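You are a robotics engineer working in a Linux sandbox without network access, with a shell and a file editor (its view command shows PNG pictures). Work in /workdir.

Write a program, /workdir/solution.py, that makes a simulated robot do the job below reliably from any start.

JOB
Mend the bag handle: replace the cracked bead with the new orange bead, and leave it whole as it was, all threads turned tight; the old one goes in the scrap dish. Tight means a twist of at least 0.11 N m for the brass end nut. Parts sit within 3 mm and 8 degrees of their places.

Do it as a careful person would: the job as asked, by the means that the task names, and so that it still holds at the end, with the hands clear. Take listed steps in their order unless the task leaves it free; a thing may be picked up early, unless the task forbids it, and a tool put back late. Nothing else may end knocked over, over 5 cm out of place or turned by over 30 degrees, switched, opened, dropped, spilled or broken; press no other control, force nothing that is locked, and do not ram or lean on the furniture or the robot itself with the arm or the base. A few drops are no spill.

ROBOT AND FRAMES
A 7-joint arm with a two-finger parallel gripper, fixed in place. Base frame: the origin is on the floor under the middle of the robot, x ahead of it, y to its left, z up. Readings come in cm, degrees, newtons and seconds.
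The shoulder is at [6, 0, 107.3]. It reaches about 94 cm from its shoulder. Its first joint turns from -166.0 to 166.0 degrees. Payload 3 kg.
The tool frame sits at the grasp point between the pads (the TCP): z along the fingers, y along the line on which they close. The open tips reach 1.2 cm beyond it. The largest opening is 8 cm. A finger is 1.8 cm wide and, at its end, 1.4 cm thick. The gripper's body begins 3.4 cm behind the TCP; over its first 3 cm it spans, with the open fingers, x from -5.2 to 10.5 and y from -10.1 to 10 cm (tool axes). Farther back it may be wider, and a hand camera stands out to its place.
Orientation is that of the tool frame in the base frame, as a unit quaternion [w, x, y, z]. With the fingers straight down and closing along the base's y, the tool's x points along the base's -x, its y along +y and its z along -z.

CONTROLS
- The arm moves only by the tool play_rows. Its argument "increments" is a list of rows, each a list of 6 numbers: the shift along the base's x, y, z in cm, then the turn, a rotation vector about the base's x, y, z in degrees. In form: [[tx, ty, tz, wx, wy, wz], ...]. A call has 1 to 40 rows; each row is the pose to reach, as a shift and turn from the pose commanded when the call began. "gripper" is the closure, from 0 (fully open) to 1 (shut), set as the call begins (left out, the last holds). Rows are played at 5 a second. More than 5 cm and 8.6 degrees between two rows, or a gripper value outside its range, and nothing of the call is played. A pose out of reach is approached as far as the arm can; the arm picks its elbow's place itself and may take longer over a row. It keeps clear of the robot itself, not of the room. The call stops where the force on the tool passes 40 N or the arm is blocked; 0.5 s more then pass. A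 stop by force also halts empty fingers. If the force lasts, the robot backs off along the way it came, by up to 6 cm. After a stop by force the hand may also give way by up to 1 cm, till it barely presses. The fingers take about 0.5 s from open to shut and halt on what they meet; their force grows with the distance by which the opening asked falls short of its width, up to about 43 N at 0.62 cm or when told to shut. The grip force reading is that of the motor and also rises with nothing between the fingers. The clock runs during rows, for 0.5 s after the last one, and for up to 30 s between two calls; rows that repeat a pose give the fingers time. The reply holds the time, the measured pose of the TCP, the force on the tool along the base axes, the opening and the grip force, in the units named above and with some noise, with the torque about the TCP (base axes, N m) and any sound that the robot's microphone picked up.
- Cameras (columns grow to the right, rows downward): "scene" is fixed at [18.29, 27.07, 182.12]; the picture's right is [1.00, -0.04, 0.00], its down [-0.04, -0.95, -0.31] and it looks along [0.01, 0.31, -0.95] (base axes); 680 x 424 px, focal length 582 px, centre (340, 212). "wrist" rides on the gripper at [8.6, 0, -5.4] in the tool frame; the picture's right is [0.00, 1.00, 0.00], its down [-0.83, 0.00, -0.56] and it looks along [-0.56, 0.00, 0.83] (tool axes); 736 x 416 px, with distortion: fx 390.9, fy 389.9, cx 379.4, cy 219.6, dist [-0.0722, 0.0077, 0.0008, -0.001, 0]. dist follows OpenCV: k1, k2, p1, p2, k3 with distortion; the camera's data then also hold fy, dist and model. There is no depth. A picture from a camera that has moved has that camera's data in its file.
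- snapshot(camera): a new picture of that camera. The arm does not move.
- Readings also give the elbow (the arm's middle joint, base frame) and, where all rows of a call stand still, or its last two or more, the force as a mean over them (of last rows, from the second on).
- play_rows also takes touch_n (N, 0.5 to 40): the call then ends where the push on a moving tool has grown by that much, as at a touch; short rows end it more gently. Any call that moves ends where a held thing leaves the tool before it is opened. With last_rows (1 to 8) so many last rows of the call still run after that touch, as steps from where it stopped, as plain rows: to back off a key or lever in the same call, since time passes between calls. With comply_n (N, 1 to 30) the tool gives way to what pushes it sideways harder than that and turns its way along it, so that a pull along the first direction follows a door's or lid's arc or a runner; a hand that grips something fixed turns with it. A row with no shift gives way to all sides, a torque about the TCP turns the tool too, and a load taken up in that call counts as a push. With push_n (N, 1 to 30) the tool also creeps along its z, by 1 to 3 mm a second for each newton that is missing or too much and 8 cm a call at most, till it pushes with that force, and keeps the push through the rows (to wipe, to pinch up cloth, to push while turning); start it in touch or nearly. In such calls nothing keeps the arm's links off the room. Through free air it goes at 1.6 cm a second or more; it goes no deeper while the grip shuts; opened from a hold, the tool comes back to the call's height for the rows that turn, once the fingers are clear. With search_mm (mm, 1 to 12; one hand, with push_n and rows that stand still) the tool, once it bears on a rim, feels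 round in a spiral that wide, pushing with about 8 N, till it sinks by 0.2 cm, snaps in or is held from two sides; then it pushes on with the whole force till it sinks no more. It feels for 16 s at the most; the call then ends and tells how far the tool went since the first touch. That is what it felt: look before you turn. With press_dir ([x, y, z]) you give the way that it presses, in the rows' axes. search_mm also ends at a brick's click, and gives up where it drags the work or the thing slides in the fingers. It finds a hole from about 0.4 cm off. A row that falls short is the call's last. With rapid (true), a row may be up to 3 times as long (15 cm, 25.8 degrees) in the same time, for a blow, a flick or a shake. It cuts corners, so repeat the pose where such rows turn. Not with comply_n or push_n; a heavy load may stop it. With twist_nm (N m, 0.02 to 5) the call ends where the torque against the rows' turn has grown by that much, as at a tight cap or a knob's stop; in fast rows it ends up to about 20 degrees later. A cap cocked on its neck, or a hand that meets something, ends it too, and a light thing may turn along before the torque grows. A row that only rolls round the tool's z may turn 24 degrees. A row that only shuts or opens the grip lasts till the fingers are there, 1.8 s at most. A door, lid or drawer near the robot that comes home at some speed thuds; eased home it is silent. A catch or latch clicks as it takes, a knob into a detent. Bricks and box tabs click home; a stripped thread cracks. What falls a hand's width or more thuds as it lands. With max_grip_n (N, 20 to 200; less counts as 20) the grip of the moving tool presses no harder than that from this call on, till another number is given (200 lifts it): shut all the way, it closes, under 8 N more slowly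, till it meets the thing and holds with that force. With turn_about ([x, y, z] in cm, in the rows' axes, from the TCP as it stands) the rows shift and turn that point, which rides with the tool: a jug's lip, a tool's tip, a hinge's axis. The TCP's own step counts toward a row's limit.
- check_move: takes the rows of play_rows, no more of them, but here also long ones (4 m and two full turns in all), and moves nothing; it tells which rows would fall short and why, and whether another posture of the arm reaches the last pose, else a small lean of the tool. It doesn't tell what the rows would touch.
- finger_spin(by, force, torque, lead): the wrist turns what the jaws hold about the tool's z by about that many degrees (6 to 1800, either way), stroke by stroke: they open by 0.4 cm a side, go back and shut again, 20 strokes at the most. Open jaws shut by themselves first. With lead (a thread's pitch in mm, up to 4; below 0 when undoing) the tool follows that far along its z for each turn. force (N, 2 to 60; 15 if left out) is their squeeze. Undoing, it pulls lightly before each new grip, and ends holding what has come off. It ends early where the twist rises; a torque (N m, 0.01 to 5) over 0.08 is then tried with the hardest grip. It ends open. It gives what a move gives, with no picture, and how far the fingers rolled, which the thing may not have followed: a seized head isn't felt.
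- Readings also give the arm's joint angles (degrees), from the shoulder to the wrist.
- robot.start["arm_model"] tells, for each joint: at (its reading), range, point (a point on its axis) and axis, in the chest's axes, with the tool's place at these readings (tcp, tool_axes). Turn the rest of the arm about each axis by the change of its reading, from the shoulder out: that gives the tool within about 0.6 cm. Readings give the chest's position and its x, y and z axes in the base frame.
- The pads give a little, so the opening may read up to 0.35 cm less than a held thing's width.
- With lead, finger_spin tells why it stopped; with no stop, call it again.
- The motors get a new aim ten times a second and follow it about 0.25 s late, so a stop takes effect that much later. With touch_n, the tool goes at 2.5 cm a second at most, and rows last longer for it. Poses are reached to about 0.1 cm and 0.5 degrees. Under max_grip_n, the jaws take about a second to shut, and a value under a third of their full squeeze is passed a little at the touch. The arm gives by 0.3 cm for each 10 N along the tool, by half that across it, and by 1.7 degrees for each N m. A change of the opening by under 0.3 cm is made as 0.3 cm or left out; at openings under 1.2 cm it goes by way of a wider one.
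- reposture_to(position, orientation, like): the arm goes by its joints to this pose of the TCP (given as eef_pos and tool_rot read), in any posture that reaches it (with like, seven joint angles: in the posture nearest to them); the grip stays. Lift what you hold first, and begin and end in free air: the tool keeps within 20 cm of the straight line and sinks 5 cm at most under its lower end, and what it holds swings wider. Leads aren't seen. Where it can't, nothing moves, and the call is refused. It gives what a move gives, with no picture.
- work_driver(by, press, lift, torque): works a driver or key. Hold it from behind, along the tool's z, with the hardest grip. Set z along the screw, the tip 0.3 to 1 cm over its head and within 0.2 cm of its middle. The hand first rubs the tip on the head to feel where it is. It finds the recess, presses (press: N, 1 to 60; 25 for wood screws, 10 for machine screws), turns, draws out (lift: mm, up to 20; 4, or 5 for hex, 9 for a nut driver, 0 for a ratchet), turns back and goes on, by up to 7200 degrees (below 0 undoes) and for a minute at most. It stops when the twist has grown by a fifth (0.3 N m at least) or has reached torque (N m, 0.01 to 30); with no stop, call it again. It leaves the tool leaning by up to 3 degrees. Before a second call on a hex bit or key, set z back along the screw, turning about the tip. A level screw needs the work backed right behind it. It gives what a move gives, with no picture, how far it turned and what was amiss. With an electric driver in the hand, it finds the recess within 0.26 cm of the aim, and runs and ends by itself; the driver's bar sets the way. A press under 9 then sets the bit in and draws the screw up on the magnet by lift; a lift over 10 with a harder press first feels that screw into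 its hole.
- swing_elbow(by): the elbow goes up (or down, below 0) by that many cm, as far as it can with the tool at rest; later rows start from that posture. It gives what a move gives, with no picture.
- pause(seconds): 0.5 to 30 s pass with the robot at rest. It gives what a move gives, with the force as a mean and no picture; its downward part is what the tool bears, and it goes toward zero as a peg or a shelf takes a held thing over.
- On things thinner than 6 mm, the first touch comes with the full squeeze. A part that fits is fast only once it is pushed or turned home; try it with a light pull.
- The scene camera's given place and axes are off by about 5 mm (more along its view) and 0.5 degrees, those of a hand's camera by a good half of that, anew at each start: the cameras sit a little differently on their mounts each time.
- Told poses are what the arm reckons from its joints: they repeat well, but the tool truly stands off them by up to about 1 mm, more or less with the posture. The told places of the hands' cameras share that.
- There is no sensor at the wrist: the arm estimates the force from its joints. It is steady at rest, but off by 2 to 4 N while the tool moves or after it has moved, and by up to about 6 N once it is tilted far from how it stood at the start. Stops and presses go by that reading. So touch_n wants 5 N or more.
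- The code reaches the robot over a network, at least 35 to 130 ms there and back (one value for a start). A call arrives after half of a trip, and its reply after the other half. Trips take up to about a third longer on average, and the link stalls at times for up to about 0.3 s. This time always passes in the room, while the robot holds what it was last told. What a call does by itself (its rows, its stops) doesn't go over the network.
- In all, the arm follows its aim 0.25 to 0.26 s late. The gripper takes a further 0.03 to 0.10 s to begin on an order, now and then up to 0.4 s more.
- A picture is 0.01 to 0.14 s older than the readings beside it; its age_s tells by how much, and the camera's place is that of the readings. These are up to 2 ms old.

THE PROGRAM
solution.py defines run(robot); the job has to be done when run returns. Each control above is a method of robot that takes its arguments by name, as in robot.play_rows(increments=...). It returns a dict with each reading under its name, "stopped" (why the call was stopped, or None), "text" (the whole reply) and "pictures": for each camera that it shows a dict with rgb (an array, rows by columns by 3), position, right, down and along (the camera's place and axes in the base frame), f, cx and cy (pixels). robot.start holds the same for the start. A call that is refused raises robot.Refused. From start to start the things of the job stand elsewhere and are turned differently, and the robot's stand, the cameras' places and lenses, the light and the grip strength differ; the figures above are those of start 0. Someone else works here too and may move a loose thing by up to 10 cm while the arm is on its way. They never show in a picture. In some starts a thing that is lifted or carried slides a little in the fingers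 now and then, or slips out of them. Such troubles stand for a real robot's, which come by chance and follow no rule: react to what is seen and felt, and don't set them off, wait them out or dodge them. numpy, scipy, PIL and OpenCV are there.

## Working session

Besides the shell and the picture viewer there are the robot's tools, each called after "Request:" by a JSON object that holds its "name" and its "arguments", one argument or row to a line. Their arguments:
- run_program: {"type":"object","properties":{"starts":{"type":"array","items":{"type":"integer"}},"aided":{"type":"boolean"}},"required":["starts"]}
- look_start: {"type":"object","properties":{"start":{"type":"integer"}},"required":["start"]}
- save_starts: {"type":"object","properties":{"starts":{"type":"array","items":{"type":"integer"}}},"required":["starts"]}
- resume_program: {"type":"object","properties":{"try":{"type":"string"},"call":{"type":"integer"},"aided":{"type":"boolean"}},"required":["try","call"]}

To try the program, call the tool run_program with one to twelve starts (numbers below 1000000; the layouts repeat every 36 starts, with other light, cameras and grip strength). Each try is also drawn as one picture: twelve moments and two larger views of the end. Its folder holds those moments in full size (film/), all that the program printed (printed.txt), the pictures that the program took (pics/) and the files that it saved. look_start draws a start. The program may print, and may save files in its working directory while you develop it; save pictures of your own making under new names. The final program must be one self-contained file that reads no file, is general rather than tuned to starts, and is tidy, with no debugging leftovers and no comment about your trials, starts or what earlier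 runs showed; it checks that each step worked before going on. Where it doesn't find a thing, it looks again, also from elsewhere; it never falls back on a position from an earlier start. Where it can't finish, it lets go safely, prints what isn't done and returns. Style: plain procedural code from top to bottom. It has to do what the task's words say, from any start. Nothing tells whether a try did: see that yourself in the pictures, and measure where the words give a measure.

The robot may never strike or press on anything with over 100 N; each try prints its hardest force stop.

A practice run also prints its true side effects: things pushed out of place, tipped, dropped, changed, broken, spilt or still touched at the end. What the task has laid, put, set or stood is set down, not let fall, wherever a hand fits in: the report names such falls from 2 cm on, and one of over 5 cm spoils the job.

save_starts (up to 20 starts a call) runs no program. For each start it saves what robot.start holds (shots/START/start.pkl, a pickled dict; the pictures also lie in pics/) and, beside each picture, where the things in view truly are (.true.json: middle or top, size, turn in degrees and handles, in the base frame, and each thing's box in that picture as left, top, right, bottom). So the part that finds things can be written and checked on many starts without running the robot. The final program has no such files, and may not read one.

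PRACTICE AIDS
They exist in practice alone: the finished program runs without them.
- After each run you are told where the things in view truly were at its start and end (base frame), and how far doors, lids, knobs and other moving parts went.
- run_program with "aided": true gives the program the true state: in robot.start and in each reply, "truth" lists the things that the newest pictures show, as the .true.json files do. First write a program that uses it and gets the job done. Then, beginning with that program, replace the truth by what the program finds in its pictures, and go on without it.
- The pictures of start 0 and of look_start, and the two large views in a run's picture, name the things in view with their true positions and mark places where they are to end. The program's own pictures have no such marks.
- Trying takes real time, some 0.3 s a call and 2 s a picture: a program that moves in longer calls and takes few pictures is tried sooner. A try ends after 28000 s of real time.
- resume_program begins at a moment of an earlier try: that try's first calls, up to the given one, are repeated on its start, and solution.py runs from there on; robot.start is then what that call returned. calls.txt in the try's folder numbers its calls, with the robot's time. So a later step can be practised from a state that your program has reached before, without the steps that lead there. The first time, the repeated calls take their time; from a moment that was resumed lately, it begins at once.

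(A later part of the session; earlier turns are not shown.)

```bash
cd /workdir; ls runs/040_start123 runs/040_start123/pics | head -20; sed -n '176,206p' runs/040_start123/calls.txt | cut -c1-220; ls runs/040_start122/pics | tail -22 | tr '\n' ' '; sed -n '165,205p' runs/040_start122/calls.txt | cut -c1-120
```

```text
runs/040_start123:
calls.txt
film
film.png
pics
printed.txt
solution.py

runs/040_start123/pics:
000_scene.json
000_scene.png
000_wrist.json
000_wrist.png
001_scene.json
001_scene.png
003_wrist.json
003_wrist.png
006_wrist.json
006_wrist.png
010_wrist.json
176 479.1 s snapshot
177 479.9 s check_move
178 484.0 s play_rows
179 486.4 s play_rows
180 492.0 s play_rows
181 492.1 s snapshot
182 493.6 s play_rows
183 495.5 s play_rows
184 497.4 s play_rows
185 498.8 s play_rows
186 500.6 s play_rows
187 503.0 s play_rows
188 503.1 s snapshot
189 504.5 s play_rows
190 508.7 s play_rows
191 510.9 s play_rows
192 511.0 s snapshot
193 511.7 s check_move
194 515.0 s play_rows
195 520.5 s play_rows
196 520.6 s snapshot
197 522.3 s play_rows
198 524.1 s play_rows
199 526.2 s play_rows
200 528.8 s play_rows
201 530.8 s play_rows
202 531.6 s play_rows
203 532.5 s play_rows
204 533.3 s play_rows
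205 534.2 s play_rows
206 535.1 s play_rows
180_wrist.json 180_wrist.png 190_wrist.json 190_wrist.png 193_wrist.json 193_wrist.png 195_wrist.json 195_wrist.png 200_wrist.json 200_wrist.png 206_wrist.json 206_wrist.png 217_wrist.json 217_wrist.png 222_wrist.json 222_wrist.png 229_wrist.json 229_wrist.png 246_wrist.json 246_wrist.png 249_wrist.json 249_wrist.png 165 461.6 s play_rows
166 462.7 s play_rows
167 462.8 s snapshot
168 464.2 s play_rows
169 467.1 s play_rows
170 467.3 s snapshot
171 469.2 s play_rows
172 469.3 s snapshot
173 470.1 s check_move
174 473.8 s play_rows
175 479.5 s play_rows
176 479.5 s snapshot
177 480.9 s play_rows
178 482.8 s play_rows
179 484.3 s play_rows
180 486.9 s play_rows
181 490.9 s play_rows
182 490.9 s snapshot
183 491.5 s check_move
184 493.9 s play_rows
185 500.2 s play_rows
186 502.2 s play_rows
187 503.4 s play_rows
188 505.1 s play_rows
189 506.1 s play_rows
190 508.2 s play_rows
191 510.6 s play_rows
192 510.6 s snapshot
193 511.3 s check_move
194 515.5 s play_rows
195 517.0 s play_rows
196 522.6 s play_rows
197 522.7 s snapshot
198 524.0 s play_rows
199 526.0 s play_rows
200 527.3 s play_rows
201 529.9 s play_rows
202 532.7 s play_rows
203 532.7 s snapshot
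204 534.3 s play_rows
205 535.5 s play_rows
```

View /workdir/runs/040_start123/film.png

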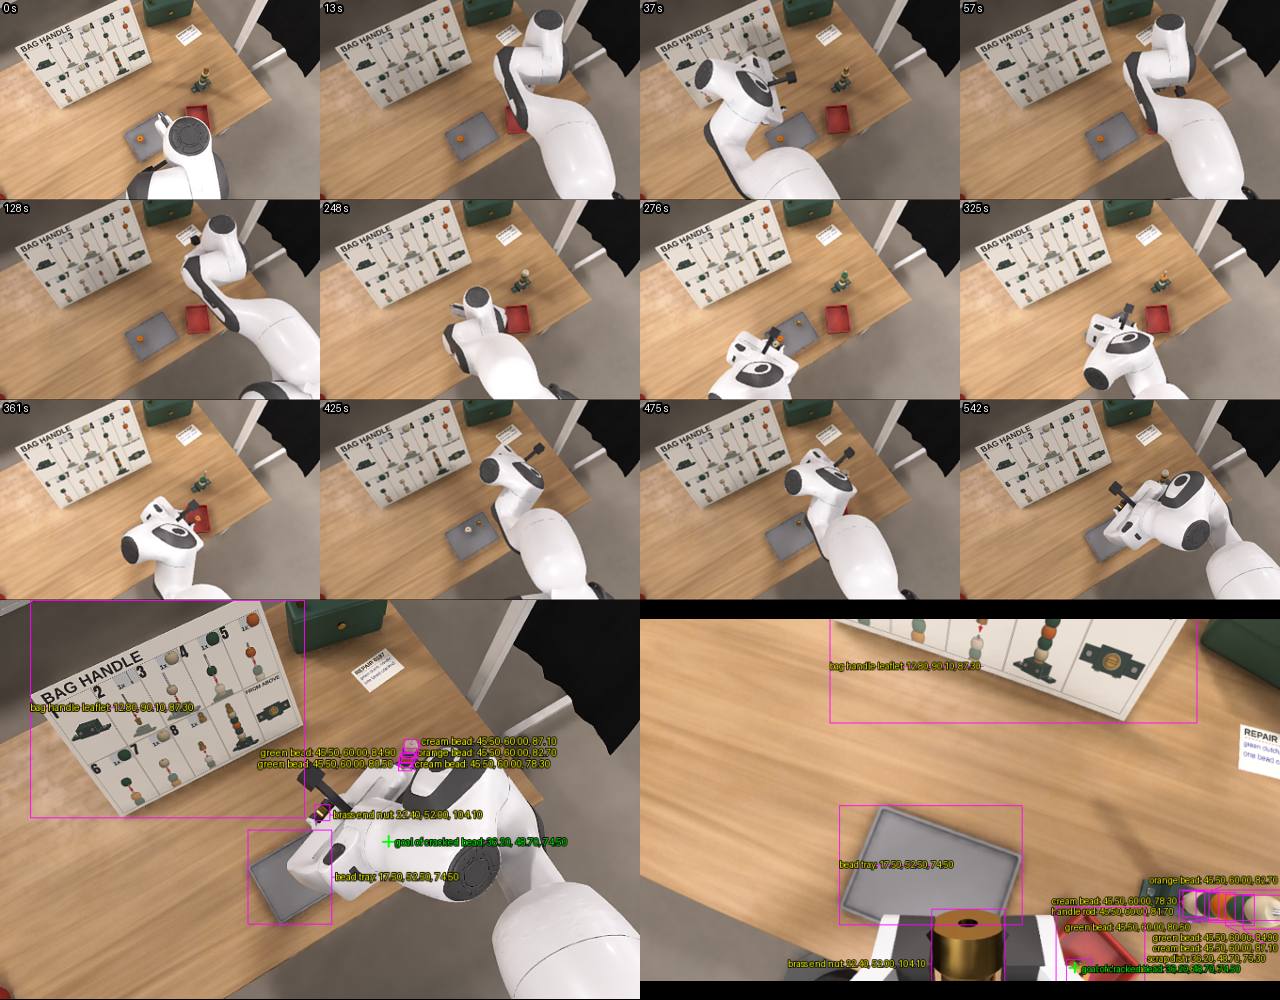

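```bash
cd /workdir && cat dev/p2_motion.py
```

```text
# ---------------------------------------------------------------- the hand

def upward(lean):
    """The upward direction, seen from a tool whose fingers lean out toward its camera's side."""
    return np.array([np.sin(np.radians(lean)), 0.0, -np.cos(np.radians(lean))])


def tool_axes(place, swing, up):
    """The tool's axes with its direction `up` upright and its camera `swing` degrees
    round from the outward direction at a place."""
    ahead = heading(bearing(place) + swing)
    return np.column_stack([ahead, np.cross(ahead, UP), -UP]) @ tipping(up, -UP)


def facing(axes, near):
    """The direction of the camera's side of the tool, within half a turn of an angle."""
    return near + (np.degrees(np.arctan2(axes[0, 1], -axes[1, 1])) - near + 180) % 360 - 180


def finger_points(gap, side):
    return np.array([(x, side * (gap / 2 + y), z) for x in (-0.95, 0.0, 0.95)
                     for z, thick in ((1.2, 1.45), (0.0, 1.7), (-1.5, 2.5), (-3.4, 3.4))
                     for y in (0.0, thick / 2, thick)])


def hand_points(gap):
    """Points on the outside of the hand and wrist, in the tool frame."""
    section = ((0, -3.4), (2, -3.4), (3.2, -5.6), (3.2, -8), (3.2, -10.5))
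    body = [(side * x, y, z) for x, z in section for side in (-1, 1)
            for y in np.linspace(-10, 10, 21)]
    bracket = [(x, y, z) for x, z in ((-5.4, -6.5), (-5.4, -4.6), (-4.3, -4.6), (-3.2, -4.6))
               for y in np.linspace(-2.5, 2.5, 6)]
    camera = [(x, y, z) for x, z in ((7.5, -3.8), (9, -3.8), (10.5, -4.5), (10.5, -8))
              for y in np.linspace(-3, 3, 5)]
    wrist = rings([(6.0, z) for z in range(-25, -10, 2)], 16)
    return np.vstack([finger_points(gap, -1), finger_points(gap, 1), body, bracket, camera, wrist])


def note(hand, reply):
    """Keep the readings of a reply, and tell why the call was stopped."""
    w, x, y, z = reply["tool_rot"]
    hand.update(place=np.array(reply["eef_pos"], float), joints=reply["joint angles"],
                axes=Rotation.from_quat([x, y, z, w]).as_matrix(),
                gap=reply["finger_gap"], grip_force=reply["gripper_force"])
    return reply["stopped"]


def path(hand, place, axes, pace):
    """Rows along a line to a pose, rolling the way round that the last joint allows."""
    roll = (facing(axes, bearing(place) - 135)
            - facing(hand["axes"], bearing(hand["place"]) - 180 - hand["joints"][6]))
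    lean = turn_vector(turn(-roll * UP) @ axes @ hand["axes"].T)
    shift = place - hand["place"]
    count = 1 + int(max(np.linalg.norm(shift) / pace, (abs(roll) + np.linalg.norm(lean)) / 8))
    return [[*(s * shift), *turn_vector(turn(s * roll * UP) @ turn(s * lean))]
            for s in np.arange(1, count + 1) / count]


def is_gripped(hand, name):
    """Whether the fingers press on something about as wide as a part."""
    excess = hand["gap"] - 2 * part_of(name)["radius"]
    return hand["grip_force"] > 8 and 0.1 - SQUEEZE < excess < 0.2


def play(hand, rows, **options):
    """Play some rows, and tell why they were stopped."""
    reply = hand["robot"].play_rows(increments=rows, **options)
    stopped = note(hand, reply)
    if hand["held"] and not is_gripped(hand, hand["held"]["name"]):
        hand.update(held=None, dropped=at_height(hand["place"], TABLE_Z))
        raise Setback("the part slipped out of the fingers")
    if "out of reach" in reply["text"]:
        raise Setback("the arm fell short of a pose")
    return stopped


def move(hand, place, axes=None, pace=3.0, **options):
    """Move the tool along a line. Tells whether it got there without a touch."""
    axes = hand["axes"] if axes is None else axes
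    while True:
        rows = path(hand, place, axes, pace)
        last = len(rows) < 20
        stopped = play(hand, rows + rows[-1:] if last else rows[:18], **options)
        if stopped and "touch_n" not in options:
            raise Setback(f"the arm was stopped: {stopped}")
        if stopped or last:
            return not stopped


def rise(hand, z=CARRY_Z):
    if hand["place"][2] < z - 0.5:
        move(hand, at_height(hand["place"], z), pace=2.0)


def raise_elbow(hand):
    """With its elbow at the top the arm reaches farthest."""
    note(hand, hand["robot"].swing_elbow(by=20))


def unwind(hand):
    """Take an arm that has wound itself up back to its usual posture."""
    robot, joints = hand["robot"], hand["joints"]
    if abs(joints[2]) > 60 or abs(joints[4]) > 135 or joints[5] < 0:
        note(hand, robot.play_rows(increments=path(hand, at_height(hand["place"], SEARCH_Z),
                                                   hand["axes"], 2.0)))
        ahead = bearing(hand["place"])
        home = at_height(SHOULDER + 50 * heading(ahead), SEARCH_Z + 5)
        x, y, z, w = Rotation.from_matrix(tool_axes(home, -180, upward(0))).as_quat()
        note(hand, robot.reposture_to(position=list(home), orientation=[w, x, y, z],
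                                      like=[ahead, 0, 0, 115, 0, 65, 0]))


def drawn_in(place):
    """The nearest place at which the arm can turn the hand freely."""
    return place - max(0, apart(place, SHOULDER) - TURNING_REACH) * heading(bearing(place))


def travel(hand, place, axes):
    """Go to a pose by way of the free air over the table."""
    above = at_height(place, max(place[2], CARRY_Z))
    rise(hand)
    if np.linalg.norm(turn_vector(axes @ hand["axes"].T)) > 15:
        if apart(hand["place"], SHOULDER) > TURNING_REACH + 1:
            move(hand, drawn_in(hand["place"]))
        if apart(place, SHOULDER) > TURNING_REACH + 1:
            move(hand, drawn_in(above), axes)
            raise_elbow(hand)
    move(hand, above, axes)
    if above[2] > place[2] and not move(hand, place, axes, pace=1.0, touch_n=12):
        raise Setback("the hand met something on its way down")


def set_gap(hand, gap):
    """Open the fingers to a width."""
    hand["held"] = None
    play(hand, [STILL] * 2, gripper=1 - gap / 8)


def hold(hand, name, place, axis):
    """Note how a part sits in the hand."""
    hand["held"] = {"name": name, "at": (place - hand["place"]) @ hand["axes"],
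                    "axis": axis @ hand["axes"]}


def grip(hand, name, place, axis=UP):
    """Shut the fingers on a part."""
    part = part_of(name)
    play(hand, [STILL] * 3, gripper=1 - (2 * part["radius"] - SQUEEZE) / 8, max_grip_n=25)
    if not is_gripped(hand, name):
        set_gap(hand, part["opening"])
        raise Setback(f"the fingers missed the {name} part")
    hold(hand, name, place, -axis if part is BEAD and axis @ hand["axes"][:, 2] > 0 else axis)


def held_pose(hand):
    return hand["place"] + hand["axes"] @ hand["held"]["at"], hand["axes"] @ hand["held"]["axis"]


def without_held(hand, pic):
    """The picture without the part that the hand holds."""
    if not hand["held"]:
        return pic
    shape = posed(part_of(hand["held"]["name"])["shape"], *held_pose(hand))
    points = np.vstack([outline for outline, _ in shape])
    return masked(pic, 1.15 * points - 0.15 * points.mean(axis=0))


def sight_held(hand, pic):
    """Measure how the held part sits between the fingers, where the picture tells."""
    name = hand["held"]["name"]
    spread = (0.2, 0.2, 3) if name == "nut" else (0.3, 0.3, 8)
    place, axis, share = measure_part(pic, part_of(name)["shape"], *held_pose(hand), spread)
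    if share > 0.4:
        hold(hand, name, place, axis)


def check_grasp(hand):
    """Make sure that the held part sits as it must for work on the rod."""
    held = hand["held"]
    part = part_of(held["name"])
    if (np.linalg.norm(held["at"] - part["grasp"]) > 0.5
            or angle_between(held["axis"], upward(part["lean"])) > part["slack"]):
        raise Setback(f"the {held['name']} part needs a new grip")


def look(hand):
    """A picture from the hand's camera, without the fingers."""
    raw = hand["robot"].snapshot(camera="wrist")["pictures"]["wrist"]
    pic = remounted(develop(raw, hand["table"]), hand["mount"])
    for side in (-1, 1):
        pic = masked(pic, finger_points(hand["gap"], side) @ hand["axes"].T + hand["place"])
    return pic


def look_scene(hand):
    return develop(hand["robot"].snapshot(camera="scene")["pictures"]["scene"])


def look_at(hand, place, axes, z):
    """Take a picture, from a height, that has a place on the table near its middle."""
    camera, ray = axes @ (8.6, 0.0, -5.4), axes @ (-0.56, 0.0, 0.83)
    spot = place + ray * (z + camera[2] - place[2]) / ray[2] - camera
    travel(hand, spot + max(0, NEAR_REACH - apart(spot, SHOULDER)) * heading(bearing(spot)), axes)
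    return look(hand)


def in_reach(hand, place, axes):
    """Whether the arm gets to a pose without its wrist passing through straight."""
    fingers = axes[:, 2] @ turn(UP * bearing(place))
    if fingers[0] > 0.12 and abs(fingers[1]) < 0.28:
        return False
    rows = path(hand, at_height(place, CARRY_Z), axes, 5.0)
    rows = rows[::-8][::-1] + [[*(place - hand["place"]), *rows[-1][3:]]]
    return "fall short" not in hand["robot"].check_move(increments=rows)["text"]
```

```bash
cd /workdir && sed -n 1,420p dev/p3_job.py
```

```text
# ---------------------------------------------------------------- keeping track of things

def work_swing(place):
    """How far round from the outward direction a leaning hand has most play in its joints."""
    return -40 if apart(place, SHOULDER) > 77 else -50


def find_handle(hand, site):
    """Find the handle, and from views all round it the camera's true mount."""
    for swing in (0, 35, -35, 70):
        if swing:
            aside = at_height(SHOULDER + 45 * heading(bearing(hand["place"]) + swing), SEARCH_Z + 6)
            move(hand, aside, tool_axes(aside, -180, upward(0)))
        rough, score = spot_handle(look_scene(hand), SHOULDER, 90)
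        if score < 0.4:
            continue
        pics = [look_at(hand, at_height(rough, STACK_Z[0]), tool_axes(rough, -180, upward(0)),
                        SEARCH_Z)]
        rough, score = spot_handle(pics[0], rough, 8)
        if score > 0.4:
            break
    else:
        raise Setback("the handle was not found")
    hand["table"] = pics[0]["table"]
    rough, _ = measure_stack(pics[0], rough, 5, True, (0.4, 0.8))
    for swing, lean, back, z in ((-270, 0, 3, 7), (-100, 0, 3, 7), (-50, LEAN, 7, 9),
                                 (-70, 30, 0, 6), (-180, 0, 2, 6)):
        behind = drawn_in(rough - back * heading(bearing(rough)))
        travel(hand, at_height(behind, ROD_TOP + z), tool_axes(rough, swing, upward(lean)))
        pics.append(look(hand))
    place, mount, share = calibrate(pics, rough)
    if share < 0.6:
        raise Setback("the handle could not be measured")
    site["handle"], hand["mount"] = place, mount
    site["eye"] = measure_eye([remounted(pic, mount) for pic in pics[1:]], at_height(place, NUT_Z))


def is_in(site, name, place):
    return name in site and outside_box(name, *site[name], place) < 0


def ground(site, place):
    """The height and the colour of what a loose part at this place rests on."""
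    for name, box in BOXES.items():
        if is_in(site, name, place):
            return FLOOR_Z, box["colour"]
    return TABLE_Z, "wood"


def bare(hand, site, pic):
    """The picture without the handle and without what the hand holds."""
    tall = ROD_TOP - TABLE_Z
    pic = masked(pic, rings([(1.5, 0), (1.5, tall), (0.7, tall + 2.4)]) + site["handle"])
    pic = masked(pic, rings([(2.0, 0), (2.0, 3.4)]) + site["handle"])
    return without_held(hand, pic)


def tone_at(pic, points):
    return np.median(read(pic["tone"], project(pic, points)[None])[0], axis=0)


def is_plain(site, pic, places):
    """Whether a picture shows no more than the table, the tray or the dish at some places."""
    plain = read(likeness(pic, "wood") + pic["hidden"], project(pic, places), 1.0) > 0.2
    for name in BOXES:
        if name in site:
            plain |= outside_box(name, *site[name], places) < 1.5
    return plain


def is_green(pic, place):
    """Whether there is a green bead at a place; the jig's green is duller."""
    return tone_at(pic, rings([(0.6, 0.5)]) + place)[0] < -0.55


def shows_hole(pic, place):
    hole, face = (tone_at(pic, rings([(radius, BEAD_H / 2)]) + place)[2] for radius in (0.1, 0.6))
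    return hole < face - 0.25


def resting_pose(site, pic, name, spot):
    """How a part near a spot stands or lies: (place, axis, how well that fits)."""
    part, (floor, colour) = part_of(name), ground(site, spot)
    standing = measure_part(pic, part["shape"], at_height(spot, floor + part["height"] / 2), UP,
                            (1, 0.02, 0.1), (0.3, 0.6))
    spot, ways = at_height(spot, floor + part["radius"]), rings([(1, 0)], 24)
    if part is BEAD:
        if shows_hole(pic, standing[0]):
            return standing
        return max((measure_lying(pic, part, spot, way) for way in ways[:12:2]),
                   key=lambda pose: pose[2])
    upright = match_silhouette(pic, colour, standing[0], [(part["shape"], UP)])[2]
    place, axis, flat = match_silhouette(
        pic, colour, spot, [(shape, way) for way in ways for shape in lying_shapes(part, way)])
    lying = measure_lying(pic, part, place, axis, ())
    if standing[2] + upright > lying[2] + flat + 0.08:
        return standing
    return *lying[:2], (lying[2] + flat) / 2


def see_part(site, pic, name, middle, reach):
    """Note where a picture shows a loose part, if it does, and give its axis.

    A part lies on plain ground, unlike its drawings in the leaflet.
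    """
    taken = [place for other, place in site["loose"].items() if other != name] + site["tried"]
    around = rings([(2.4, 0), (3.2, 0)])[None]
    spots = [spot for spot in spot_parts(pic, name, middle, reach)
             if all(apart(spot, place) > 1.5 for place in taken)
             and is_plain(site, pic, at_height(spot, TABLE_Z) + around).mean() > 0.8]
    for spot in spots[:4]:
        place, axis, share = resting_pose(site, pic, name, spot)
        if (share > 0.3 and is_green(pic, place)) if name == "green" else share > 0.5:
            site["loose"][name] = place
            return axis
    return None


def see_again(pic, name, place, axis):
    """Measure a loose part from close by: (place, axis)."""
    part, scatter = part_of(name), (0.3, 0.6)
    if axis[2] > 0.7:
        place, axis, share = measure_part(pic, part["shape"], place, axis, (1, 0.02, 0.1), scatter)
    else:
        place, axis, share = measure_lying(pic, part, place, axis, scatter)
    if share < 0.35 or not spot_parts(pic, name, place, 1.8):
        raise Setback(f"the {name} part is no longer where it was")
    return place, axis


def take_stock(site, pic, middle):
    """Note the places of the tray and the dish where a picture shows them, and name those."""
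    seen = []
    for name in BOXES:
        place, angle, score = spot_box(pic, name, middle, 30)
        if score > 0.55:
            site[name] = (place, angle)
            seen.append(name)
    return seen


def search_places(site):
    """Places from over which the whole of the work area can be seen."""
    ahead = bearing(site["handle"])
    distance = np.clip(apart(site["handle"], SHOULDER) - 5, 60, 68)
    return [at_height(SHOULDER + distance * heading(ahead + off), TABLE_Z)
            for off in (25, 0, 50, -25)]


def overview(hand, place, z=CARRY_Z + 2):
    """Look down on a place, keeping a held nut upright."""
    if hand["held"] and angle_between(hand["held"]["axis"], upward(0)) < 15:
        return look_at(hand, place, tool_axes(place, -100, upward(0)), z)
    return look_at(hand, place, tool_axes(place, work_swing(place), upward(LEAN)), z)


def find_box(hand, site, name):
    """Look down on the tray or the dish and note where it stands. Gives the picture."""
    for search in [None] * (name in site) + search_places(site):
        if search is not None:
            pic = overview(hand, search, SEARCH_Z)
            if name not in take_stock(site, bare(hand, site, pic), search):
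                continue
        place = site[name][0]
        pic = overview(hand, place)
        if name in take_stock(site, bare(hand, site, pic), place):
            return pic
    raise Setback(f"the {name} was not found")


def find_part(hand, site, name):
    """Look for a loose part till it is seen from right above: (its axis, the picture)."""
    for search in [None] + search_places(site):
        if search is not None:
            pic = bare(hand, site, overview(hand, search, SEARCH_Z))
            take_stock(site, pic, search)
            if see_part(site, pic, name, search, 30) is None:
                continue
        for _ in range(2):
            place = at_height(site["loose"].get(name, hand["dropped"]), TABLE_Z)
            pic = bare(hand, site, overview(hand, place))
            take_stock(site, pic, place)
            axis = see_part(site, pic, name, place, 2)
            if axis is None:
                axis = see_part(site, pic, name, place, 20)
            if axis is None:
                break
            if apart(site["loose"][name], place) < 4:
                return axis, pic
    site["tried"].clear()
    raise Setback(f"the {name} part was not found")


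# ---------------------------------------------------------------- picking and placing

def tall_things(site, pic, middle):
    """The edges of large things behind the tray and the handle, such as the leaflet."""
    step = 0.6
    cells = grid(middle, 22, step)
    behind = np.cross(UP, site["handle"] - site["tray"][0])
    behind *= np.sign(behind @ (site["handle"] - SHOULDER))
    strange = ~is_plain(site, pic, cells) & ((cells - site["handle"]) @ behind > 0)
    strange &= np.linalg.norm(cells - site["handle"], axis=2) > 5
    strange = cv2.morphologyEx(strange.astype(np.uint8), cv2.MORPH_OPEN, np.ones((7, 7)))
    _, patch, sizes, _ = cv2.connectedComponentsWithStats(strange)
    large = sizes[patch, cv2.CC_STAT_AREA] * step ** 2 > 70
    return cells[large & (strange > cv2.erode(strange, np.ones((3, 3))))]


def obstacles(site, pic, middle, but=None):
    """What stands on the table near a place, as rows of posts: x, y, radius, top."""
    posts = [(*site["handle"][:2], 1.7, ROD_TOP), (*site["handle"][:2], 2.2, TABLE_Z + 3.4),
             (*site["handle"][:2], 4.0, TABLE_Z + 0.8)]
    posts += [(x, y, 1.0, SEARCH_Z) for x, y, _ in tall_things(site, pic, middle)]
    for name, place in site["loose"].items():
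        if name != but:
            height = NUT_H + EYE_H if name == "nut" else BEAD_H
            posts.append((*place[:2], BEAD_R, FLOOR_Z + height))
    for name, box in BOXES.items():
        if name in site:
            cells = grid(site[name][0], 12, 0.3)
            rim = cells[np.abs(outside_box(name, *site[name], cells) + 0.25) < 0.16]
            posts += [(x, y, 0.3, box["top"]) for x, y, _ in rim]
    return np.array(posts)


def clearance(pose, gap, posts):
    """How far the hand keeps from the posts, up to what is ample."""
    points = hand_points(gap) @ pose[1].T + pose[0]
    beside = np.linalg.norm(points[:, None, :2] - posts[:, :2], axis=2) - posts[:, 2]
    return min(np.maximum(beside, points[:, 2:] - posts[:, 3]).min(), 0.5)


def roomiest(hand, choices, gap, posts):
    """The tool pose in reach with most room, from the first of some lists that has room at all."""
    rated = [(clearance(pose, gap, posts), rank, pose)
             for rank, poses in enumerate(choices) for pose in poses]
    rated.sort(key=lambda entry: (-min(entry[0], 0.05), entry[1], -entry[0]))
    for room, _, pose in rated[:40]:
        if room > -0.5 and in_reach(hand, *pose):
            return pose
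    raise Setback("the hand cannot get to the place")


def facings(place, up):
    """Orientations of the tool with its direction `up` upright, in order of liking."""
    if angle_between(up, upward(LEAN)) > 30:
        swings = [-180 + off for off in (0, 30, -30, 60, -60, 90, -90, 120, -120)]
    else:
        swings = [work_swing(place) + off for off in (0, -15, 15, -30, 30, -45, 45, -60, -90)]
    return [tool_axes(place, swing, up) for swing in swings]


def grasps(name, place, axis):
    """Lists of tool poses for taking a part, the best first.

    A lying part is taken so that leaning over will stand it up; where there is no
    room for that, it is taken askew, only to be shifted to the tray.
    """
    if axis[2] > 0.7:
        tiers = [(0,), (20, -15)] if name == "nut" else [(LEAN, LEAN - 6), (25, 0)]
        choices = [[axes for lean in leans for axes in facings(place, upward(lean))]
                   for leans in tiers]
    else:
        swing = bearing(SHOULDER + axis) - bearing(place)
        ends = (0,) if name == "nut" else (0, 180)
        choices = [[tool_axes(place, swing + end + side, upward(lean))
                    for side, lean in zip((0, 180), leans) for end in ends]
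                   for leans in [(LEAN_RANGE[0], LEAN), (-5, 25), (15, 0)]]
        askew = [axes for lean in (0, 25, LEAN) for axes in facings(place, upward(lean))]
        choices += [[axes] for axes in sorted(askew, key=lambda axes: abs(axes[:, 1] @ axis))]
    return [[(place - axes @ part_of(name)["grasp"], axes) for axes in turns] for turns in choices]


def pick_up(hand, site, name):
    """Take a loose part, looking at it again from just above: (that picture, its place)."""
    part = part_of(name)
    set_gap(hand, part["opening"])
    axis, pic = find_part(hand, site, name)
    place = site["loose"][name]
    site["tried"].append(place)          # if this fails, the next search looks elsewhere first
    posts = obstacles(site, pic, place, but=name)
    target, axes = roomiest(hand, grasps(name, place, axis), part["opening"], posts)
    travel(hand, target + 4.5 * UP, axes)
    close = bare(hand, site, look(hand))
    place, axis = see_again(close, name, place, axis)
    target = place - axes @ part["grasp"]
    move(hand, target + 2.8 * UP, axes, pace=1.0)
    if not move(hand, target, axes, pace=0.6, touch_n=9) and hand["place"][2] > target[2] + 0.45:
        raise Setback(f"the fingers met something beside the {name} part")
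    grip(hand, name, place, axis)
    del site["loose"][name]
    site["tried"].clear()
    rise(hand)
    return close, place


def set_down(hand, site, pic, spots, leans=()):
    """Stand the held part on the roomiest of some spots and let go of it.

    It goes down as upright as the hand can hold it, or else at one of the other leans.
    """
    held = hand["held"]
    name, part = held["name"], part_of(held["name"])
    upright = np.clip(np.degrees(np.arctan2(held["axis"][0], -held["axis"][2])), *LEAN_RANGE)
    body = posed(part["shape"], held["at"], held["axis"])[-1][0]

    def landing(spot, axes):
        z = ground(site, spot)[0] - (body @ axes[2]).min()
        return at_height(spot - axes @ held["at"], z), axes

    choices = [[landing(spot, axes) for spot in spots for axes in facings(spot, upward(lean))]
               for lean in (upright, *leans)]
    posts = obstacles(site, bare(hand, site, pic), spots[0])
    target, axes = roomiest(hand, choices, part["opening"], posts)
    travel(hand, target + 2.8 * UP, axes)
    move(hand, target - 0.15 * UP, axes, pace=0.6, touch_n=8)
    if hand["place"][2] > target[2] + 0.7:
        raise Setback(f"something is in the way of the {name} part")
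    site["loose"][name] = held_pose(hand)[0]
    set_gap(hand, part["opening"])
    move(hand, target + 4.5 * UP, axes, pace=1.0)


def park(hand, site):
    """Stand what the hand holds in the tray, well apart from the other parts."""
    if not hand["held"]:
        return
    pic = find_box(hand, site, "tray")
    sight_held(hand, pic)
    middle, angle = site["tray"]
    rest = bare(hand, site, pic)
    for name, last in list(site["loose"].items()):
        if is_in(site, "tray", last) and see_part(site, rest, name, last, 2) is None:
            see_part(site, rest, name, middle, 12)
    name, posts = hand["held"]["name"], obstacles(site, rest, middle)

    def merit(spot):
        regrips = grasps(name, at_height(spot, FLOOR_Z + part_of(name)["height"] / 2), UP)[0]
        return (min([4.0] + [apart(spot, other) for other in site["loose"].values()]),
                max(clearance(pose, part_of(name)["opening"], posts) for pose in regrips[:3]),
                spot @ heading(bearing(middle) + work_swing(middle)))

    spots = [middle + turn(UP * angle) @ (x, y, 0) for x in (-5, 0, 5) for y in (-2.4, 2.4)]
    set_down(hand, site, pic, sorted(spots, key=merit, reverse=True)[:2])


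def scrap(hand, site):
    """Lay the held bead in the dish, and see that it is there."""
    pic = find_box(hand, site, "dish")
    sight_held(hand, pic)
    set_down(hand, site, pic, [site["dish"][0]], (33, 22))
    if not is_scrapped(hand, site):
        raise Setback("the cracked bead is not in the dish")


def is_scrapped(hand, site):
    pic = bare(hand, site, find_box(hand, site, "dish"))
    return any(is_in(site, "dish", spot) for spot in spot_parts(pic, "cracked", site["dish"][0], 7))


# ---------------------------------------------------------------- work on the rod

def sight_rod(hand, site, up):
    """Take a picture from just behind the rod, leaning as for a bead."""
    handle, swing = site["handle"], work_swing(site["handle"])
    behind = handle - 3.4 * heading(bearing(handle) + swing)
    travel(hand, at_height(behind, CARRY_Z), tool_axes(handle, swing, up))
    return look(hand)


def sight_nut(hand, site, swing=-180):
    """Take a picture from just beside the rod, upright as for the nut."""
    handle = site["handle"]
    beside = handle + 2 * heading(bearing(handle) + swing)
    travel(hand, at_height(beside, CARRY_Z if hand["held"] else CARRY_Z + 1),
           tool_axes(handle, swing, upward(0)))
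    return look(hand)


def rod_place(pic, site, count, nut=False):
    """Where the rod stands, as the arm reckons in its present posture."""
    place, share = measure_stack(pic, site["handle"], count, nut)
    return place if share > 0.4 and apart(place, site["handle"]) < 0.4 else site["handle"]


def bead_on_rod(hand, site, level):
    """Where the bead of a level is on the rod, or None: green and other beads take turns."""
    pic = sight_rod(hand, site, upward(LEAN))
    perch = at_height(site["handle"], PERCH_Z)
    place, _, share = measure_part(pic, BEAD["shape"], perch, UP, (0.1, 0.03, 2))
    if share < 0.55:
        place = at_height(rod_place(pic, site, level + 1), STACK_Z[level])
    return place if is_green(pic, place) == (STACK[level] == "green") else None


def nut_on_rod(hand, site):
    """Where the nut is on the rod, or None."""
    pic = sight_nut(hand, site)
    guess = at_height(rod_place(pic, site, 5, nut=True), NUT_Z + 0.25)
    if tone_at(pic, rings([(0.7, 0), (0.7, 0.5)]) + guess)[1] < 0.2:
        return None
    return max((measure_part(pic, NUT["shape"], guess + dz * UP, UP, (0.03, 0.4, 1), ())
                for dz in (-0.25, 0, 0.25)), key=lambda pose: pose[2])[0]


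def lift_off(hand):
    """Lift the held part clear of the rod, but not the rod out of its clip."""
    if not move(hand, at_height(hand["place"], CARRY_Z), pace=0.5, touch_n=11):
        set_gap(hand, 4.0)
        raise Setback("the part sticks on the rod")


def pull_off(hand, site, name, place):
    """Lift the top bead off the rod."""
    set_gap(hand, 4.0)
    axes = tool_axes(place, work_swing(place), upward(LEAN))
    target = place - axes @ BEAD["grasp"]
```

```bash
cd /workdir && sed -n 420,900p dev/p3_job.py
```

```text
    target = place - axes @ BEAD["grasp"]
    move(hand, at_height(target, CARRY_Z), axes, pace=1.5)
    move(hand, target + 1.5 * UP, axes, pace=1.5)
    move(hand, target, axes, pace=0.6)
    grip(hand, name, place)
    lift_off(hand)


def lower_over_rod(hand, rod, axes, seat_z):
    """Lower the held part over the rod's tip to a height, feeling its way past rims."""
    name = hand["held"]["name"]
    offset = axes @ hand["held"]["at"]
    tip = at_height(rod, ROD_TOP + part_of(name)["height"] / 2) - offset
    move(hand, tip + 1.5 * UP, axes, pace=1.0)
    move(hand, tip + 0.9 * UP, axes, pace=0.6)
    tip += (tip - hand["place"]) * (0.5, 0.5, 0)
    move(hand, tip + 0.3 * UP, axes, pace=0.6)
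    move(hand, at_height(tip, seat_z - offset[2] - 0.05), axes, pace=0.25, touch_n=6)
    for _ in range(4):
        if held_pose(hand)[0][2] > seat_z + 0.25:
            play(hand, [STILL] * 3, push_n=8, search_mm=2, press_dir=[0, 0, -1])
    if held_pose(hand)[0][2] > seat_z + 0.4:
        lift_off(hand)
        raise Setback(f"the {name} part did not go onto the rod")


def thread(hand, site, level):
    """Lower the held bead over the rod and down onto the one below."""
    pic = sight_rod(hand, site, hand["held"]["axis"])
    sight_held(hand, pic)
    check_grasp(hand)
    rod = rod_place(without_held(hand, pic), site, level)
    lower_over_rod(hand, rod, tool_axes(rod, work_swing(rod), hand["held"]["axis"]), STACK_Z[level])
    hand["dropped"] = rod
    set_gap(hand, 4.0)
    rise(hand)


def reach_for_nut(hand, place):
    """Bring the open fingers down round the nut on the rod."""
    axes = tool_axes(place, -180, upward(0))
    target = place - axes @ NUT["grasp"]
    set_gap(hand, 3.4)
    move(hand, at_height(target, CARRY_Z + 1), axes, pace=1.0)
    move(hand, target + 1.5 * UP, axes, pace=1.0)
    move(hand, target, axes, pace=0.6)


def spin(hand, by, **options):
    """Turn the nut by about so many degrees, and tell why it stopped if it did so sooner."""
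    left = abs(by)
    for _ in range(8):
        reply = hand["robot"].finger_spin(by=float(np.copysign(min(left, 1800), by)), force=15,
                                          **options)
        left -= abs(reply["fingers rolled"])
        if note(hand, reply) or left < 30:
            break
        raise_elbow(hand)
    return reply["stopped"] or ""


def unscrew(hand, place):
    """Turn the nut off the rod and keep hold of it."""
    reach_for_nut(hand, place)
    if "come off" not in spin(hand, -360 * (THREAD_TURNS + 2), lead=-PITCH_MM):
        set_gap(hand, 3.4)
        raise Setback("the nut did not come off")
    grip(hand, "nut", hand["place"] + hand["axes"] @ NUT["grasp"] - 0.25 * UP)
    lift_off(hand)
    raise_elbow(hand)


def start_nut(hand, site, eye):
    """Set the held nut on the start of the thread, turned so that its eye will end as it was."""
    roll = site["eye"] + TIGHTENING_TURN - eye
    swing = -270 + (facing(hand["axes"], 0) + roll - bearing(site["handle"]) + 90) % 180
    pic = sight_nut(hand, site, swing)
    sight_held(hand, pic)
    check_grasp(hand)
    rod = rod_place(without_held(hand, pic), site, 5)
    thread_start = NUT_Z + THREAD_TURNS * PITCH_MM / 10
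    lower_over_rod(hand, rod, tool_axes(rod, swing, upward(0)), thread_start)
    hand.update(held=None, dropped=rod)


def tighten(hand):
    """Run the nut down, then try its twist again with the fingers clear of the beads."""
    play(hand, [STILL], max_grip_n=200)
    spin(hand, 360 * (THREAD_TURNS + 1), lead=PITCH_MM, torque=TIGHT_NM[0])
    set_gap(hand, 3.4)
    move(hand, at_height(hand["place"], NUT_Z + NUT["grasp"][2] + 0.1), pace=0.6)
    tight = any("torque asked for" in spin(hand, 120, torque=torque) for torque in TIGHT_NM)
    set_gap(hand, 4.0)
    rise(hand, CARRY_Z + 1)
    if not tight:
        raise Setback("the nut did not come tight")


# ---------------------------------------------------------------- the steps of the job
# Each step first sees how things are, so that it can be begun again after a setback.

def find_new_bead(hand, site):
    find_box(hand, site, "tray")
    hand["dropped"] = site["tray"][0]
    find_part(hand, site, "orange")


def find_dish(hand, site):
    if "dish" not in site:
        find_box(hand, site, "dish")


def remove_nut(hand, site):
    if not hand["held"]:
        place = nut_on_rod(hand, site)
        if place is None:
            pick_up(hand, site, "nut")
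        else:
            unscrew(hand, place)
    park(hand, site)


def take_bead(hand, site, name, level):
    """Get a bead into the hand, from the rod or from where it has fallen."""
    if not hand["held"]:
        place = None if name in site["loose"] else bead_on_rod(hand, site, level)
        if place is None:
            pick_up(hand, site, name)
        else:
            pull_off(hand, site, name, place)


def remove_bead(hand, site, name, level):
    take_bead(hand, site, name, level)
    park(hand, site)


def scrap_bead(hand, site, name, level):
    if name not in site["loose"] or not is_scrapped(hand, site):
        take_bead(hand, site, name, level)
        scrap(hand, site)


def add_bead(hand, site, name, level):
    park(hand, site)
    place = None if name in site["loose"] else bead_on_rod(hand, site, level)
    if place is None:
        pick_up(hand, site, name)
    elif place[2] > STACK_Z[level] + 1:
        pull_off(hand, site, name, place)
    else:
        return
    check_grasp(hand)
    thread(hand, site, level)
    place = bead_on_rod(hand, site, level)
    if place is None or place[2] > STACK_Z[level] + 1:
        raise Setback(f"the {name} bead is not in its place")


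def add_nut(hand, site):
    park(hand, site)
    place = None if "nut" in site["loose"] else nut_on_rod(hand, site)
    if place is None:
        pic, place = pick_up(hand, site, "nut")
        check_grasp(hand)
        start_nut(hand, site, measure_eye([pic], place))
    else:
        reach_for_nut(hand, place)
    tighten(hand)
    place = nut_on_rod(hand, site)
    if place is None:
        raise Setback("the nut is not on the rod")
    if place[2] > NUT_Z + 0.3:
        unscrew(hand, place)
        raise Setback("the nut came tight before it was down")


def check_scrap(hand, site):
    if hand["held"] or not is_scrapped(hand, site):
        if not hand["held"]:
            pick_up(hand, site, "cracked")
        scrap(hand, site)


STEPS = [("finding the handle", find_handle),
         ("finding the new bead", find_new_bead),
         ("finding the scrap dish", find_dish),
         ("taking the nut off", remove_nut),
         ("taking the cream bead off", remove_bead, "cream", 4),
         ("taking the green bead off", remove_bead, "green", 3),
         ("scrapping the cracked bead", scrap_bead, "cracked", 2),
         ("threading the orange bead", add_bead, "orange", 2),
         ("threading the green bead", add_bead, "green", 3),
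         ("threading the cream bead", add_bead, "cream", 4),
         ("screwing the nut tight", add_nut),
         ("checking the scrap dish", check_scrap)]


def succeeds(hand, site, title, step, *details, tries=10):
    """Do a step, beginning it again from a safe height where it goes wrong."""
    for _ in range(tries):
        try:
            unwind(hand)
            rise(hand)
            step(hand, site, *details)
            return True
        except (Setback, hand["robot"].Refused) as setback:
            print(f"Setback in {title}: {setback}.")
    return False


def let_go(hand, site):
    """Stand what the hand still holds on the table, on the robot's side of the handle."""
    if hand["held"]:
        handle = site["handle"]
        spots = [handle - 9 * heading(bearing(handle) + off) for off in (0, 40, -40)]
        set_down(hand, site, overview(hand, spots[0]), spots, (33, 22))


def stand_clear(hand, site):
    travel(hand, drawn_in(at_height(hand["place"], CARRY_Z + 6)), hand["axes"])


def run(robot):
    hand = {"robot": robot, "held": None, "mount": np.zeros(6), "table": None}
    site = {"loose": {}, "tried": []}
    note(hand, robot.start)
    to_do = list(STEPS)
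    while to_do and succeeds(hand, site, *to_do[0]):
        del to_do[0]
    for step in (park, let_go, stand_clear):
        succeeds(hand, site, "clearing up", step, tries=2)
    if to_do:
        print("Not done: " + ", ".join(title for title, *_ in to_do) + ".")
    else:
        print("The handle is mended, its nut is tight and the cracked bead is in the scrap dish.")
```

```bash
cd /workdir && cat runs/040_start123/printed.txt; tail -n 60 runs/040_start123/calls.txt | cut -c1-260; ls runs/040_start123 | head -20
```

```text
Setback in screwing the nut tight: the part slipped out of the fingers.
Setback in screwing the nut tight: the nut part needs a new grip.
Setback in screwing the nut tight: it found no way there; nothing moved.
Setback in screwing the nut tight: it found no way there; nothing moved.
Setback in screwing the nut tight: it found no way there; nothing moved.
Setback in screwing the nut tight: it found no way there; nothing moved.
Setback in screwing the nut tight: it found no way there; nothing moved.
Setback in screwing the nut tight: it found no way there; nothing moved.
Setback in screwing the nut tight: it found no way there; nothing moved.
Setback in screwing the nut tight: it found no way there; nothing moved.
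Setback in clearing up: it found no way there; nothing moved.
Setback in clearing up: it found no way there; nothing moved.
Setback in clearing up: it found no way there; nothing moved.
Setback in clearing up: it found no way there; nothing moved.
Setback in clearing up: it found no way there; nothing moved.
Setback in clearing up: it found no way there; nothing moved.
Not done: screwing the nut tight, checking the scrap dish.
155 443.8 s check_move
156 445.2 s play_rows
157 450.8 s play_rows
158 450.9 s snapshot
159 452.4 s play_rows
160 454.4 s play_rows
161 455.9 s play_rows
162 458.5 s play_rows
163 461.1 s play_rows
164 461.2 s snapshot
165 463.0 s play_rows
166 464.2 s play_rows
167 465.4 s play_rows
168 467.6 s play_rows
169 471.0 s play_rows
170 472.1 s play_rows
171 473.5 s play_rows
172 474.7 s play_rows
173 474.8 s snapshot
174 476.2 s play_rows
175 479.0 s play_rows
176 479.1 s snapshot
177 479.9 s check_move
178 484.0 s play_rows
179 486.4 s play_rows
180 492.0 s play_rows
181 492.1 s snapshot
182 493.6 s play_rows
183 495.5 s play_rows
184 497.4 s play_rows
185 498.8 s play_rows
186 500.6 s play_rows
187 503.0 s play_rows
188 503.1 s snapshot
189 504.5 s play_rows
190 508.7 s play_rows
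191 510.9 s play_rows
192 511.0 s snapshot
193 511.7 s check_move
194 515.0 s play_rows
195 520.5 s play_rows
196 520.6 s snapshot
197 522.3 s play_rows
198 524.1 s play_rows
199 526.2 s play_rows
200 528.8 s play_rows
201 530.8 s play_rows
202 531.6 s play_rows
203 532.5 s play_rows
204 533.3 s play_rows
205 534.2 s play_rows
206 535.1 s play_rows
207 535.9 s play_rows
208 536.8 s play_rows
209 537.6 s play_rows
210 538.5 s play_rows
211 539.3 s play_rows
212 540.2 s play_rows
213 541.0 s play_rows
214 541.9 s play_rows
calls.txt
film
film.png
pics
printed.txt
solution.py
```

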